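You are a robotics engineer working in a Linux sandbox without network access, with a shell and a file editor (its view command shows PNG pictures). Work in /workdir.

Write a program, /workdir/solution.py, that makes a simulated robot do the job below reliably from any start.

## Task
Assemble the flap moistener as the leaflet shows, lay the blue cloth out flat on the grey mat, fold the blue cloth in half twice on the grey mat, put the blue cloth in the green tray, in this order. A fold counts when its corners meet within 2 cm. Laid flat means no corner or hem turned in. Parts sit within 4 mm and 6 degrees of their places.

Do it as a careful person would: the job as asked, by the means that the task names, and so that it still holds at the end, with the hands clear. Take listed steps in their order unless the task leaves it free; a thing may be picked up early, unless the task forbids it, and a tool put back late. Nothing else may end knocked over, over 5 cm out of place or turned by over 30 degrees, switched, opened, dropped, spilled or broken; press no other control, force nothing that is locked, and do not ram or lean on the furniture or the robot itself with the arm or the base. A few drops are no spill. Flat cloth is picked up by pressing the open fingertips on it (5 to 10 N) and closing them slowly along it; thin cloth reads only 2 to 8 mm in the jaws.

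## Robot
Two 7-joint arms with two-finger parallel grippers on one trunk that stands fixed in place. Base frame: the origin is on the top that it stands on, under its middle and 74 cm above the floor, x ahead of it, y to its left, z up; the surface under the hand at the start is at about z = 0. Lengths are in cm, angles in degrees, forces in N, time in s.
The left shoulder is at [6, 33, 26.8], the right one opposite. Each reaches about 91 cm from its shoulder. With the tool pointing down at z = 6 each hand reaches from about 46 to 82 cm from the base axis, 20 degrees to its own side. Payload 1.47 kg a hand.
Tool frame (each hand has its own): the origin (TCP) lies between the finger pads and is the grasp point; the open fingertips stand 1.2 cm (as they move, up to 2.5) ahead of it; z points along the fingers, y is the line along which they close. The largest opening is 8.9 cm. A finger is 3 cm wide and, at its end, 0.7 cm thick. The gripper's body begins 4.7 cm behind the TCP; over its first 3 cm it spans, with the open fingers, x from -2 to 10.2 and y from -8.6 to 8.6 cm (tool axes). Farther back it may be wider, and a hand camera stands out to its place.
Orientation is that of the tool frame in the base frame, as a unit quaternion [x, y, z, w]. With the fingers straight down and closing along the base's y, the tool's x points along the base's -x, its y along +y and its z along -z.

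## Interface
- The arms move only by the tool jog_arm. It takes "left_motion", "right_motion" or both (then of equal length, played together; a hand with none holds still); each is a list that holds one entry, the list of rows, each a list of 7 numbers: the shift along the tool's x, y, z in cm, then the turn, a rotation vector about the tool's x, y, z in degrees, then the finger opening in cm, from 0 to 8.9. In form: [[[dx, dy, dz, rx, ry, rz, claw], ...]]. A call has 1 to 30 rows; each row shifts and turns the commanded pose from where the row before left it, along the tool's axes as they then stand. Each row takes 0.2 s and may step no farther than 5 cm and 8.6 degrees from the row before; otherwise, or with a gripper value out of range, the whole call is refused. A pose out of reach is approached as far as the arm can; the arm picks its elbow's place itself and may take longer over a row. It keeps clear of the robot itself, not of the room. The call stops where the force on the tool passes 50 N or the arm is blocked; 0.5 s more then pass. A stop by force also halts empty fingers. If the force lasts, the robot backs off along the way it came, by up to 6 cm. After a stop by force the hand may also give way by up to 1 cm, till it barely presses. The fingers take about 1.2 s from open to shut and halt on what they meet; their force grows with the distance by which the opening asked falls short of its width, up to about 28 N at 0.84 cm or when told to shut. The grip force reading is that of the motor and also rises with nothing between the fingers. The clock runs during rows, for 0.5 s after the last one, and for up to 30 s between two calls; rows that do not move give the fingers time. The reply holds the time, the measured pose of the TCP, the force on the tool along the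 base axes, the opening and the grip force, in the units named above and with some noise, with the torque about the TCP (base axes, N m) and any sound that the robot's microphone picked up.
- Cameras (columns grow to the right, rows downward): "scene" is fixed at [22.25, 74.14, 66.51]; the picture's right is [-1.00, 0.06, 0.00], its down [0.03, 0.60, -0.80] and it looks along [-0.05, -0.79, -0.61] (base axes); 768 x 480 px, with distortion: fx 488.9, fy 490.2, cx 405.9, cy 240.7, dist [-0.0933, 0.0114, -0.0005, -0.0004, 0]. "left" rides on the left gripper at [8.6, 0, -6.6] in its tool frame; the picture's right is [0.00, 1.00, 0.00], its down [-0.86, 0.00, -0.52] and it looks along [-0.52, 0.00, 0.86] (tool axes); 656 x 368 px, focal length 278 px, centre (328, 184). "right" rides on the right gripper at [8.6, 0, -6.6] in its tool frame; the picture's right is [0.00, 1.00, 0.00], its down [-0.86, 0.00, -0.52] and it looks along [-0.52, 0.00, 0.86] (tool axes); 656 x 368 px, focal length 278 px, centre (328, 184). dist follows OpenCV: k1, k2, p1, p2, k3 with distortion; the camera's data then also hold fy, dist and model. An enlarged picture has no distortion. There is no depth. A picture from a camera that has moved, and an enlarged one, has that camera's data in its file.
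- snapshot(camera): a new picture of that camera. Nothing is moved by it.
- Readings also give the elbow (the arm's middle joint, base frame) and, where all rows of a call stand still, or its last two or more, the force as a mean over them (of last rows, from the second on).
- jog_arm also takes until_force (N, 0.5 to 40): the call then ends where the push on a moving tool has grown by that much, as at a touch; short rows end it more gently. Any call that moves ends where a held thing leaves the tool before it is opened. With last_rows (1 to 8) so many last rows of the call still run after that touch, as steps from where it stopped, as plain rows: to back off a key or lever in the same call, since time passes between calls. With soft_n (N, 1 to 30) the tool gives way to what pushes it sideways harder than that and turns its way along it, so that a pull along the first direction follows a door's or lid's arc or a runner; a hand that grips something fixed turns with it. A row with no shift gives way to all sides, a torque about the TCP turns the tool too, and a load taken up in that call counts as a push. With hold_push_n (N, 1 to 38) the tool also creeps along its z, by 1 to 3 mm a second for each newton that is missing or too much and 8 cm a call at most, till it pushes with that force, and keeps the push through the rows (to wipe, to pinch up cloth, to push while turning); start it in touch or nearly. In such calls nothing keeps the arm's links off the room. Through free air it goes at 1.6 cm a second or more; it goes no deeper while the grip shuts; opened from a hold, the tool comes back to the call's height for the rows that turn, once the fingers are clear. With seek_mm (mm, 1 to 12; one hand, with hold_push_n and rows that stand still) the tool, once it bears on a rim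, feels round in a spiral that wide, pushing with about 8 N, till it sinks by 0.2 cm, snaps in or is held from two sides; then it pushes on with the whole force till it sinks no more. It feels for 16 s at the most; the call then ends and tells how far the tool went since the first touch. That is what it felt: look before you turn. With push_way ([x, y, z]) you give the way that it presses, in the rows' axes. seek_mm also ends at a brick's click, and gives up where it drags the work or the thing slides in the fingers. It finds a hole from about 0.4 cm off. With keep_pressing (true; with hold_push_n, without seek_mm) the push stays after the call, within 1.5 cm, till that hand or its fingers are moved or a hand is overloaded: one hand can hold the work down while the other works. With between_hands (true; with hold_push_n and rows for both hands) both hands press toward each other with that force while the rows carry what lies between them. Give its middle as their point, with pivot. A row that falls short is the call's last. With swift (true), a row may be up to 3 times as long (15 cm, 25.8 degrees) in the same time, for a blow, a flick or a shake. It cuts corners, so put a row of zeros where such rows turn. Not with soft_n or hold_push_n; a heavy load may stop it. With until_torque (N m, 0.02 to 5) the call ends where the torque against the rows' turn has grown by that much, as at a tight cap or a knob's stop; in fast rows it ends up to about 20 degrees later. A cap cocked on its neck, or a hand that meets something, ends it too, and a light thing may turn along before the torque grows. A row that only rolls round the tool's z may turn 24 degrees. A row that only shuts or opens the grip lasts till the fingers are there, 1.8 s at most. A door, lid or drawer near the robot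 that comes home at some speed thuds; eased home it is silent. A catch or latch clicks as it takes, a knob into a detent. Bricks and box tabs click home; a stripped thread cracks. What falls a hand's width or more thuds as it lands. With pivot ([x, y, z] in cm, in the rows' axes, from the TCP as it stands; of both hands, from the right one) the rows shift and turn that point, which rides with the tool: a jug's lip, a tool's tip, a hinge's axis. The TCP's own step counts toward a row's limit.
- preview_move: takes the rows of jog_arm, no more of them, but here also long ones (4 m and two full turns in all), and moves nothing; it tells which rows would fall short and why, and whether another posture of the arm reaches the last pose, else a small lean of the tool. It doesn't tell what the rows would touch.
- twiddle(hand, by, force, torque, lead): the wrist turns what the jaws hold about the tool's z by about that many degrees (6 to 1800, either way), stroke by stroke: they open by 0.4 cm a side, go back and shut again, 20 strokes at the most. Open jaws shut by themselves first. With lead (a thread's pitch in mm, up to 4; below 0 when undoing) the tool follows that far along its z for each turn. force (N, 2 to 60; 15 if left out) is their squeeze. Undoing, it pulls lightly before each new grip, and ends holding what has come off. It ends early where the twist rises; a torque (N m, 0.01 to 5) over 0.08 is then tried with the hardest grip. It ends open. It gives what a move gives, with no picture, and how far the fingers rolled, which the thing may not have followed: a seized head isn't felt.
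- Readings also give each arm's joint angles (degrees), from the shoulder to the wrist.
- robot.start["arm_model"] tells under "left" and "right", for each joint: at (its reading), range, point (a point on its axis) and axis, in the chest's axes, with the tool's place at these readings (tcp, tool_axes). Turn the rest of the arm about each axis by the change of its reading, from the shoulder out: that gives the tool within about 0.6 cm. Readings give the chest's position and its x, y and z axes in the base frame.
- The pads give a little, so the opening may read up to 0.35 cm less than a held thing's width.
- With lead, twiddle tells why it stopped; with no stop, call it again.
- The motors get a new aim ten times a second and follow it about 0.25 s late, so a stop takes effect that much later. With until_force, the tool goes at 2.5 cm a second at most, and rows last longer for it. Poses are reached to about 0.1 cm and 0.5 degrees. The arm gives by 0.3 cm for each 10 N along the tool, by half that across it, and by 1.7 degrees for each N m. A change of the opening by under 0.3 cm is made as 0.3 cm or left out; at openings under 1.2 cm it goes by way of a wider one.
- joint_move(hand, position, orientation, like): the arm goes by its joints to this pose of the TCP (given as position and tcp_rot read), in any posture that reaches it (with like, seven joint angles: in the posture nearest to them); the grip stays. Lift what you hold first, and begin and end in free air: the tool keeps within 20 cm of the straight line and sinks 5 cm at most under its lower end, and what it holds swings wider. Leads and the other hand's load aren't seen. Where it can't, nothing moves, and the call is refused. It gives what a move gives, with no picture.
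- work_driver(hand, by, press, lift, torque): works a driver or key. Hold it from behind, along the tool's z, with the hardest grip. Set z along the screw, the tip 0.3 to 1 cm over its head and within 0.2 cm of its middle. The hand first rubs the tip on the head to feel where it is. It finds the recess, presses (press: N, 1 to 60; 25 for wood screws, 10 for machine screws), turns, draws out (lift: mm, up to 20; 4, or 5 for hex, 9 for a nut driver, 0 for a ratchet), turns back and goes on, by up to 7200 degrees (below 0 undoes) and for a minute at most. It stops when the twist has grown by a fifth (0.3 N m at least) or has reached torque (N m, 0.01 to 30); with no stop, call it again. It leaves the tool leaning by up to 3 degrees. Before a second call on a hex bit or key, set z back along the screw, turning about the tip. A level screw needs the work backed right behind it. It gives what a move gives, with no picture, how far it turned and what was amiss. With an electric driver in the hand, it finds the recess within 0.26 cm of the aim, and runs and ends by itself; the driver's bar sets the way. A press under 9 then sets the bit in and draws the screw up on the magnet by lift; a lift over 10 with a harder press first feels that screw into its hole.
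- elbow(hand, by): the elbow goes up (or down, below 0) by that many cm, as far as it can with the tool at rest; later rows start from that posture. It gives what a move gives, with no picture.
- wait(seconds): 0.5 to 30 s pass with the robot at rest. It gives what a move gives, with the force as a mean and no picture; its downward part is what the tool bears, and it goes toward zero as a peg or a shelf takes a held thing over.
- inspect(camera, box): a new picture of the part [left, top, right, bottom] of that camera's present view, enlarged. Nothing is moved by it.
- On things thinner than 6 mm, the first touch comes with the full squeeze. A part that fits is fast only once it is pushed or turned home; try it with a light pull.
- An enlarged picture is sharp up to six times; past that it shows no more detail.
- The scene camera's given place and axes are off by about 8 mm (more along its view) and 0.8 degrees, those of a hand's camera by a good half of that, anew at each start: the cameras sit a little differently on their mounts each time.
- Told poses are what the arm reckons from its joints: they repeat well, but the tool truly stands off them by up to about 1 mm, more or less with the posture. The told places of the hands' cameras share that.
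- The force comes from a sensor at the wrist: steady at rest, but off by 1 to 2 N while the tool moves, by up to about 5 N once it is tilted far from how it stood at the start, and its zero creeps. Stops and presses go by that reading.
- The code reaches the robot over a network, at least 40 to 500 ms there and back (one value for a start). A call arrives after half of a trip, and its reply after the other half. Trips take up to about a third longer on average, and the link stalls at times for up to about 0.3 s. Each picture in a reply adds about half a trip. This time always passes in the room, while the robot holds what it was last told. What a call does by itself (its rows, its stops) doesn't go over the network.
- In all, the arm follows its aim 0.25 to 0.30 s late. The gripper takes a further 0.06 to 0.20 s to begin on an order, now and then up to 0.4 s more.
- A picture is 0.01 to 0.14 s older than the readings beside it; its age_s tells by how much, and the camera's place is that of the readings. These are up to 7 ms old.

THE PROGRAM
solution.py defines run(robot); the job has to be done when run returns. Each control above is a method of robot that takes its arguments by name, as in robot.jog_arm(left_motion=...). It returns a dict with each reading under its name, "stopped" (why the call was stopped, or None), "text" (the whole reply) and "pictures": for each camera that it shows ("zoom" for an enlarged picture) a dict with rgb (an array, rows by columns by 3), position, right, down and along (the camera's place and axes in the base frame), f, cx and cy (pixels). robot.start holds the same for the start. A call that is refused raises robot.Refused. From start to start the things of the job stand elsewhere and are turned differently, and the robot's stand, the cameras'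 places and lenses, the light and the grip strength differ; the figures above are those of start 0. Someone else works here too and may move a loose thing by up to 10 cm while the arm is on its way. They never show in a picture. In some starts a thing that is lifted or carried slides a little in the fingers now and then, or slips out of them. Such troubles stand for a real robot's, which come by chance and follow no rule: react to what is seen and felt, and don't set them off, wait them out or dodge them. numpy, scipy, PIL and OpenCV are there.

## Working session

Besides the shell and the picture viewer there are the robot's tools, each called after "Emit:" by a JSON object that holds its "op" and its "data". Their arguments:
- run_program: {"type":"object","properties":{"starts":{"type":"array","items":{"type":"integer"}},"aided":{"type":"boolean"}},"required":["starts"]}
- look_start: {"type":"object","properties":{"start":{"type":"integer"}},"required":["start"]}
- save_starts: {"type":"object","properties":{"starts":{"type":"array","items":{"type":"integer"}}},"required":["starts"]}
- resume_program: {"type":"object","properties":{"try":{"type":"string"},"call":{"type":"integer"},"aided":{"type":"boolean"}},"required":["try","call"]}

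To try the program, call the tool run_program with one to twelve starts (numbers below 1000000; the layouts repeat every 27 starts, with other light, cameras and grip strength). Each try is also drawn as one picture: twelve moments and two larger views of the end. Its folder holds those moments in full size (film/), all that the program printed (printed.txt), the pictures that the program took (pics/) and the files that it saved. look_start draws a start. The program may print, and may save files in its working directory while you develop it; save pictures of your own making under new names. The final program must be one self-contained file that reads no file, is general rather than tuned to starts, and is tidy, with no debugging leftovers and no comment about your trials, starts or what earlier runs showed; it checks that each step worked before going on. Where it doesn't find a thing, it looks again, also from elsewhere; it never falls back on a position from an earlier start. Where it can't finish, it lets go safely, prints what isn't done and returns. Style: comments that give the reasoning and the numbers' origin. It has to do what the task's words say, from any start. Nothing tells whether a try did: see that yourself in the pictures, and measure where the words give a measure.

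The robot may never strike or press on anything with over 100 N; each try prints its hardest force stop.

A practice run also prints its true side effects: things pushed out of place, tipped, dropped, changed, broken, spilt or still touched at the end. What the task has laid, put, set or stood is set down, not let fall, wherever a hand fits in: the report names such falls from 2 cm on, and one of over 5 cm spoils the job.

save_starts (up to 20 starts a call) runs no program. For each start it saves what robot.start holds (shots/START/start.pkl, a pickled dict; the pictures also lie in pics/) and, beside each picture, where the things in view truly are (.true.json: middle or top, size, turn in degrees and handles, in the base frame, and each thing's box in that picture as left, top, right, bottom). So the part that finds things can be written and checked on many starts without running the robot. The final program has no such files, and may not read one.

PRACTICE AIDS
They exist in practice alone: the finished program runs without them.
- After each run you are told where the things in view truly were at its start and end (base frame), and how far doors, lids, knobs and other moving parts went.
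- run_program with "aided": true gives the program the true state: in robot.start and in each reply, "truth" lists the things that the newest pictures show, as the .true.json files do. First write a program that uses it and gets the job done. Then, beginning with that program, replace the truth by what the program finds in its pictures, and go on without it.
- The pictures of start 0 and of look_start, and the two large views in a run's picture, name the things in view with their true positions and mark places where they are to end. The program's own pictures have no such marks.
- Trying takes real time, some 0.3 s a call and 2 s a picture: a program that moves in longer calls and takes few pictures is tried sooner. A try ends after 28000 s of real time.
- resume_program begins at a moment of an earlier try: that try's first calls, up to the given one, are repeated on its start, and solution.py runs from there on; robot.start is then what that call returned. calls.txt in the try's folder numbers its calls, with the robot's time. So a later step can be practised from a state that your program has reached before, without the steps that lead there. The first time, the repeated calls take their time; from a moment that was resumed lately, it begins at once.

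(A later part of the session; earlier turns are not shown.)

View /workdir/view/a.png

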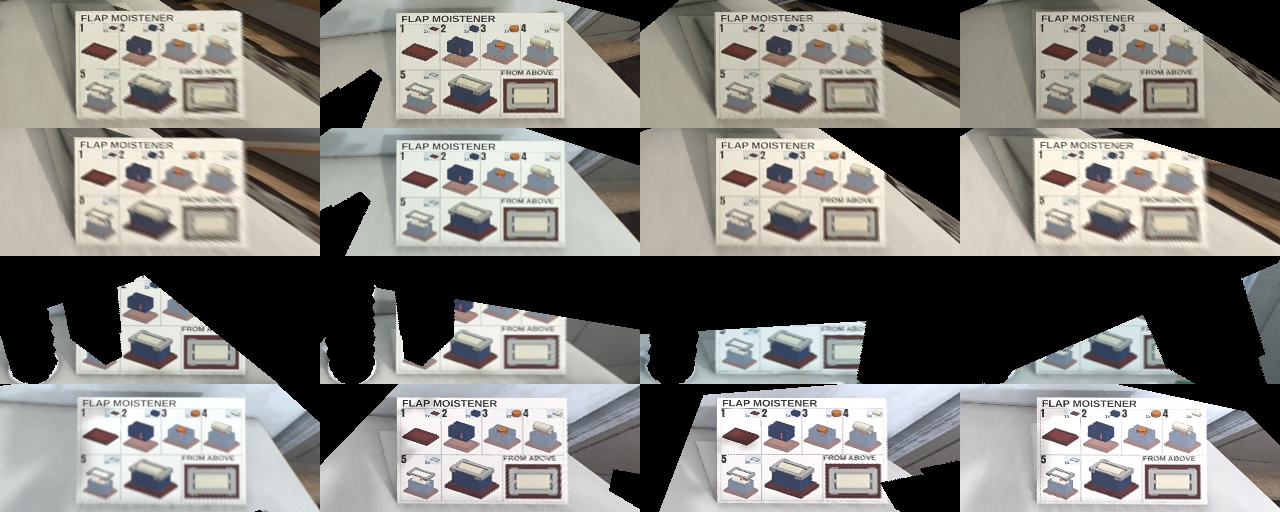

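```bash
cd /workdir; wc -l src/*.py; ls dev
```

```text
   136 src/a_head.py
   170 src/b_arm.py
   326 src/c_robot.py
   143 src/d_camera.py
   198 src/e_room.py
   152 src/f_cloth_see.py
   139 src/g_pair.py
   351 src/h_parts.py
   411 src/i_assemble.py
   491 src/j_cloth.py
   304 src/k_fold.py
    39 src/m_run.py
  2860 total
build.sh
capdef.py
capfit.py
caps.py
chk.py
chk2.py
chk3.py
chk4.py
chk5.py
chk6.py
chk7.py
cl.py
cl.sh
clothlog.py
cols.py
crop.py
devlib.py
draw.py
ed.py
exp1.py
exp10.py
exp11.py
exp12.py
exp13.py
exp14.py
exp15.py
exp16.py
exp17.py
exp18.py
exp19.py
exp2.py
exp20.py
exp21.py
exp22.py
exp23.py
exp24.py
exp25.py
exp26.py
exp3.py
exp4.py
exp5.py
exp5lib.py
exp6.py
exp7.py
exp7lib.py
exp8.py
exp9.py
expcommon.py
firsts.py
fl.py
full.py
gaps.py
geo.py
go.sh
go2.sh
hangs.py
heaps.py
last.sh
lay2.py
layouts.py
lib0.py
mkstate.py
mont.py
outs.py
raw.py
rect.py
res.sh
res2.sh
seq.py
sheet.py
show.py
state.py
t_feas.py
t_fit.py
t_hems.py
t_home.py
t_ik.py
t_map.py
t_parts.py
t_plan.py
t_prof.py
t_rad.py
t_rad2.py
t_room.py
t_room2.py
t_why.py
t_x.py
tail.py
tops.py
truth.py
v.py
which.py
```

```bash
cd /workdir; cat src/a_head.py src/e_room.py
```

```text
"""Assemble the flap moistener, lay the blue cloth flat, fold it twice and put it in the tray.

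Lengths are in cm, angles in degrees and forces in N, all in the robot's base frame.
"""
import functools
import itertools
import math

import cv2
import numpy as np
from scipy import ndimage, optimize
from scipy.spatial.distance import cdist
from scipy.spatial.transform import Rotation

UP = np.array([0.0, 0.0, 1.0])
HANDS = ("left", "right")


class Trouble(Exception):
    """A step did not go as planned; the caller looks again and tries anew, or gives up."""


# ---------------------------------------------------------------------------------------------
# Small geometry
# ---------------------------------------------------------------------------------------------

def unit(v):
    v = np.asarray(v, float)
    return v / max(np.linalg.norm(v), 1e-9)


def dist(a, b):
    return float(np.linalg.norm(np.asarray(a, float) - np.asarray(b, float)))


def wrap(angle, period=360.0):
    return (angle + period / 2) % period - period / 2


def heading(v):
    return float(np.degrees(np.arctan2(v[1], v[0])))


def way(angle):
    """The level unit vector with this heading."""
    return np.array([np.cos(np.radians(angle)), np.sin(np.radians(angle))])


def at(xy, z):
    return np.array([xy[0], xy[1], z], float)


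def turn(axis, angle):
    """The matrix of a turn about a unit axis."""
    x, y, z = map(float, axis)
    s, c = math.sin(math.radians(angle)), math.cos(math.radians(angle))
    d = 1 - c
    return np.array([[d * x * x + c, d * x * y - s * z, d * x * z + s * y],
                     [d * x * y + s * z, d * y * y + c, d * y * z - s * x],
                     [d * x * z - s * y, d * y * z + s * x, d * z * z + c]])


def rotvec(matrix):
    return Rotation.from_matrix(matrix).as_rotvec(degrees=True)


def from_rotvec(vector):
    return turn(unit(vector), np.linalg.norm(vector))


def hand_down(side, pitch=0.0, roll=0.0):
    """Tool axes with the fingers down and the hand's camera standing out toward heading `side`.

    A positive pitch swings the fingertips toward the camera's side, a positive roll swings
    them toward the tool's -y.
    """
    flip = np.diag([1.0, -1.0, -1.0])
    return turn(UP, side) @ flip @ turn((0, 1, 0), pitch) @ turn((1, 0, 0), roll)


def side_of(r):
    """The heading toward which the camera of a hand with these axes stands out."""
    return heading(r[:2, 0] + np.array([-r[1, 1], r[0, 1]]))


class Box:
    """An upright box that the arms keep away from."""

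    def __init__(self, xy, yaw, length, width, top, bottom=0.0):
        self.centre = at(xy, (top + bottom) / 2)
        self.axes = turn(UP, yaw)
        self.half = np.array([length, width, top - bottom]) / 2

    def distance(self, points):
        d = np.abs((points - self.centre) @ self.axes) - self.half
        return np.linalg.norm(np.maximum(d, 0), axis=1) + np.minimum(d.max(axis=1), 0)

    def corners(self):
        signs = np.array(list(itertools.product((-1, 1), repeat=3)))
        return self.centre + (signs * self.half) @ self.axes.T


class Wall:
    """The half space beyond an upright plane."""

    def __init__(self, xy, normal):
        self.xy, self.normal = np.asarray(xy, float), unit(normal)

    def distance(self, points):
        return (self.xy - points[:, :2]) @ self.normal


class Tray(Box):
    """A box of which only the rim stands in the way."""

    def inside(self, points):
        """How far these points lie within its rim, seen from above."""
        local = (points[:, :2] - self.centre[:2]) @ self.axes[:2, :2]
        return (self.half[:2] - np.abs(local)).min(axis=1)

    def distance(self, points):
        return np.maximum(super().distance(points), self.inside(points))


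class Board(Box):
    """A box whose front (its own -y side) leans back from the foot: the leaflet on its stand."""

    LEAN = 29.6      # measured on the leaflet's print

    def distance(self, points):
        local = (points - self.centre) @ self.axes + self.half
        front = local[:, 2] * np.sin(np.radians(self.LEAN)) - local[:, 1] * np.cos(
            np.radians(self.LEAN))
        return np.maximum(super().distance(points), front)


# ---------------------------------------------------------------------------------------------
# The room: mat, camera calibration, leaflet and wall
# ---------------------------------------------------------------------------------------------

MAT_SIZE = (46.0, 34.0)
WALL_FROM_MAT = 48.5         # the wall runs along the mat, this far from its middle
EDGE_FROM_MAT = 30.0         # and the top's front edge, on the other side
LEAFLET_SIZE = (42.0, 19.3, 26.5)
TRAY_SIDE = 21.4


def brightness(view):
    return view.log.mean(axis=2)


def find_mat(views):
    """(x, y, yaw) of the dark rectangle on the light top, or None."""
    chart = Chart((22, 0), 60, 0.5)
    light = chart.merge(views, lambda v: brightness(v) - np.percentile(brightness(v), 75), 0)
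    dark = np.clip(-light, 0.2, 0.6) - 0.4
    rim, normals = rectangle(*MAT_SIZE, 0, 0.5)
    points = np.vstack([rim - normals * 1.2, rim + normals * 1.2])
    weights = np.repeat([2.5, -2.5], len(rim)) / len(rim)
    score, xy, yaw = max(((*chart.peak(gather(dark, chart.stamp(placed(points, (0, 0, yaw)),
                                                                weights))), yaw)
                          for yaw in range(0, 180, 3)), key=lambda found: found[0])
    return np.array([*xy, yaw]) if score > 0.5 else None


def calibrate(views, mat):
    """Fit the mat's pose and both cameras' mounts to the mat's edges in all the views.

    Returns the mat's pose and, for each hand, how far its camera's mount is still in doubt (cm).
    """
    rim, normals = rectangle(*MAT_SIZE, 0.05, 0.7, margin=1.0)
    tangents = np.cross(UP, normals)
    mounts = {view.hand: view.mount for view in views}
    slot = {hand: slice(3 + 6 * k, 9 + 6 * k) for k, hand in enumerate(mounts)}
    state = np.concatenate([mat, *mounts.values()])
    for reach in (14, 7, 3, 2):
        seen = []
        for view in views:
            pixels, across, offsets, slopes = across_edges(
                view, placed(rim, state), placed(tangents, (0, 0, state[2])), reach)
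            # Seen from above, the normals in the picture point out of the mat: dark to light.
            shift, height = strongest(offsets, slopes.min(axis=2))
            good = view.shows(pixels) & (height > 0.2)
            seen.append((view, good, (pixels + shift[:, None] * across)[good], across[good]))

        def misses(state):
            points = placed(rim, state)
            edges = [((view.project(points[good], state[slot[view.hand]]) - found) * across).sum(1)
                     for view, good, found, across in seen]
            return np.concatenate(edges + [state[3:] * 0.5])

        fit = optimize.least_squares(misses, state, loss="cauchy", f_scale=reach / 5)
        state = fit.x
        for hand, mount in mounts.items():
            mount[:] = state[slot[hand]]
    spread = np.sqrt(np.diag(np.linalg.inv(fit.jac.T @ fit.jac)))
    return state[:3], {hand: float(spread[slot[hand]][:3].max()) for hand in mounts}


def raised_points(views):
    """Points of printed things above the top, from features matched between the views."""
    sift, matcher = cv2.SIFT_create(), cv2.BFMatcher()
    features = [sift.detectAndCompute(cv2.cvtColor(v.rgb, cv2.COLOR_RGB2GRAY), v.free)
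                for v in views]
    points = []
    for (a, (keys_a, marks_a)), (b, (keys_b, marks_b)) in itertools.combinations(
            zip(views, features), 2):
        eye_a, eye_b = a.pose()[0], b.pose()[0]
        if dist(eye_a, eye_b) < 6 or min(len(keys_a), len(keys_b)) < 2:
            continue
        for best, second in matcher.knnMatch(marks_a, marks_b, k=2):
            if best.distance < 0.75 * second.distance:
                ray_a = a.rays(keys_a[best.queryIdx].pt)
                ray_b = b.rays(keys_b[best.trainIdx].pt)
                s, t = np.linalg.lstsq(np.c_[ray_a, -ray_b], eye_b - eye_a, rcond=None)[0]
                if min(s, t) > 12 and dist(eye_a + s * ray_a, eye_b + t * ray_b) < 0.25:
                    points.append(eye_a + s * ray_a)
    points = np.reshape(points, (-1, 3))
    return points[(points[:, 2] > 2) & (points[:, 2] < LEAFLET_SIZE[2] + 1)]


def find_leaflet(views):
    """The leaflet as an obstacle, from the leaning plane on which its print lies; or None."""
    points = raised_points(views)
    points, best = points[points[:, 2] > 5], (20, None, None)
    for yaw in range(360):
        foot = points[:, :2] @ way(yaw + 90) - points[:, 2] * np.tan(np.radians(Board.LEAN))
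        near = np.abs(foot[:, None] - foot[None, ::4]) < 0.5
        on = near[:, np.argmax(near.sum(axis=0))] if near.size else []
        if np.sum(on) > best[0]:
            best = (np.sum(on), yaw, (points[on, :2] @ way(yaw), np.median(foot[on])))
    if best[1] is None:
        return None
    (along, foot), (length, depth, height) = best[2], LEAFLET_SIZE
    # Whatever was not seen of its length may lie at either end.
    first, last = np.percentile(along, [1, 99])
    length += max(length - (last - first), 0)
    centre = way(best[1]) * (first + last) / 2 + way(best[1] + 90) * (foot + depth / 2)
    return Board(centre, best[1], length, depth, height)


def hide_leaflet(view, leaflet):
    """Blank the leaflet in a view: its drawings have the colours of the things themselves."""
    corners = leaflet.corners()
    corners[1::4] += leaflet.axes[:, 1] * LEAFLET_SIZE[2] * np.tan(np.radians(Board.LEAN))
    corners[3::4] = corners[1::4]
    eye, axes = view.pose()
    edges = np.vstack([np.linspace(a, b, 20) for a, b in itertools.combinations(corners, 2)])
    ahead = edges[(edges - eye) @ axes[:, 2] > 5]
    if len(ahead) > 2:
        view.hide(ahead)


def patch(views, cue, level, z, least_area, kind=Box):
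    """The box round the largest patch of the top where a cue passes a level, or None."""
    chart = Chart((28, 0), 72, 0.5)
    mask = np.nan_to_num(chart.merge(views, cue, z)) > level
    labels, count = ndimage.label(ndimage.binary_opening(mask, iterations=2))
    sizes = np.bincount(labels.ravel())[1:] * chart.step ** 2
    if count == 0 or sizes.max() < least_area:
        return None
    xy, size, yaw = cv2.minAreaRect(np.float32(chart.xy[labels == np.argmax(sizes) + 1]))
    return kind(xy, yaw, size[0] + 1, size[1] + 1, 2 * z)


def tint(view, red, green, blue):
    """A mix of the colours' logarithms, less that of the light top, whose tint is the light's."""
    mix = view.log @ np.float32([red, green, blue])
    light = brightness(view)
    plain = (light > np.percentile(light, 50)) & (np.ptp(view.log, axis=2) < 0.25)
    return mix - (np.median(mix[plain]) if plain.any() else 0.0)


def yellowness(view):
    return np.minimum(tint(view, 0, 1, -1), 1.2 - 2 * tint(view, 1, -1, 0))


def greenness(view):
    return np.minimum(tint(view, -1, 1, 0), tint(view, 0, 1, -1))


def find_tray(rig, views):
    """Note the tray as these views show it, or else as new ones do, and return it."""
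    for _ in range(4):
        tray = patch(views, greenness, 0.12, 1.1, 120, Tray) if views else None
        if tray is not None:
            rig.obstacles["tray"] = tray
            if np.abs(2 * tray.half[:2] - TRAY_SIDE - 1).max() < 2:
                return tray
        if "tray" not in rig.obstacles:
            break
        views = views + [rig.look_down(rig.obstacles["tray"].corners()[::2], 46,
                                       not_from=views[-1].pose()[0] if views else None)]
    raise Trouble("the tray is not to be seen")


def survey_pose(arm, pitch, spin):
    """A pose high over the top and in front of the mast, where nothing can stand."""
    r = hand_down(-15, pitch) @ turn(UP, -spin)
    p = np.array([30.0, 16.0, 66.0]) + 24.7 * r[:, 2]
    mirror = np.diag([1, -arm.mirror, 1])
    return mirror @ p, mirror @ r @ mirror, FULL_OPEN


def survey(rig):
    """Look all round, calibrate the cameras and note the room. Returns the mat and the views."""
    arms, views = list(rig.arms.values()), []
    rig.move_both([{arm: (at(arm.p, max(arm.p[2], 37)), arm.r, FULL_OPEN) for arm in arms}], 4.5)
    homes = {arm: arm.posture(*survey_pose(arm, 12, 0)[:2]) for arm in arms}
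    for arm in sorted(arms, key=lambda a: -gap(rig.bulk(a, homes[a]), rig.bulk(rig.other(a)))):
        rig.repose(arm, homes[arm])
    for turns in (((12, 0), (12, 80), (30, 60), (42, 0), (30, -60), (12, -80)),
                  ((0, -40), (25, -100), (25, 0), (0, 40), (25, 110))):
        for pitch, spin in turns:
            rig.move_both([{arm: survey_pose(arm, pitch, spin) for arm in arms}], 4.5)
            views += [rig.look(arm) for arm in arms]
        mat = find_mat(views)
        if mat is not None:
            mat, doubt = calibrate(views, mat)
            leaflet = find_leaflet(views)
            if leaflet is not None and max(doubt.values()) < 0.25:
                break
    else:
        raise Trouble("the mat or the leaflet is not to be seen")
    back = way(mat[2] + 90) * np.sign(way(mat[2] + 90) @ leaflet.axes[:2, 1])
    rig.obstacles.update(leaflet=leaflet, wall=Wall(mat[:2] + back * WALL_FROM_MAT, back))
    for view in views:
        hide_leaflet(view, leaflet)
    shirts = patch(views, yellowness, 0.5, 3.5, 80)
    if shirts is not None:
        rig.obstacles["shirts"] = shirts
    return mat, views
```

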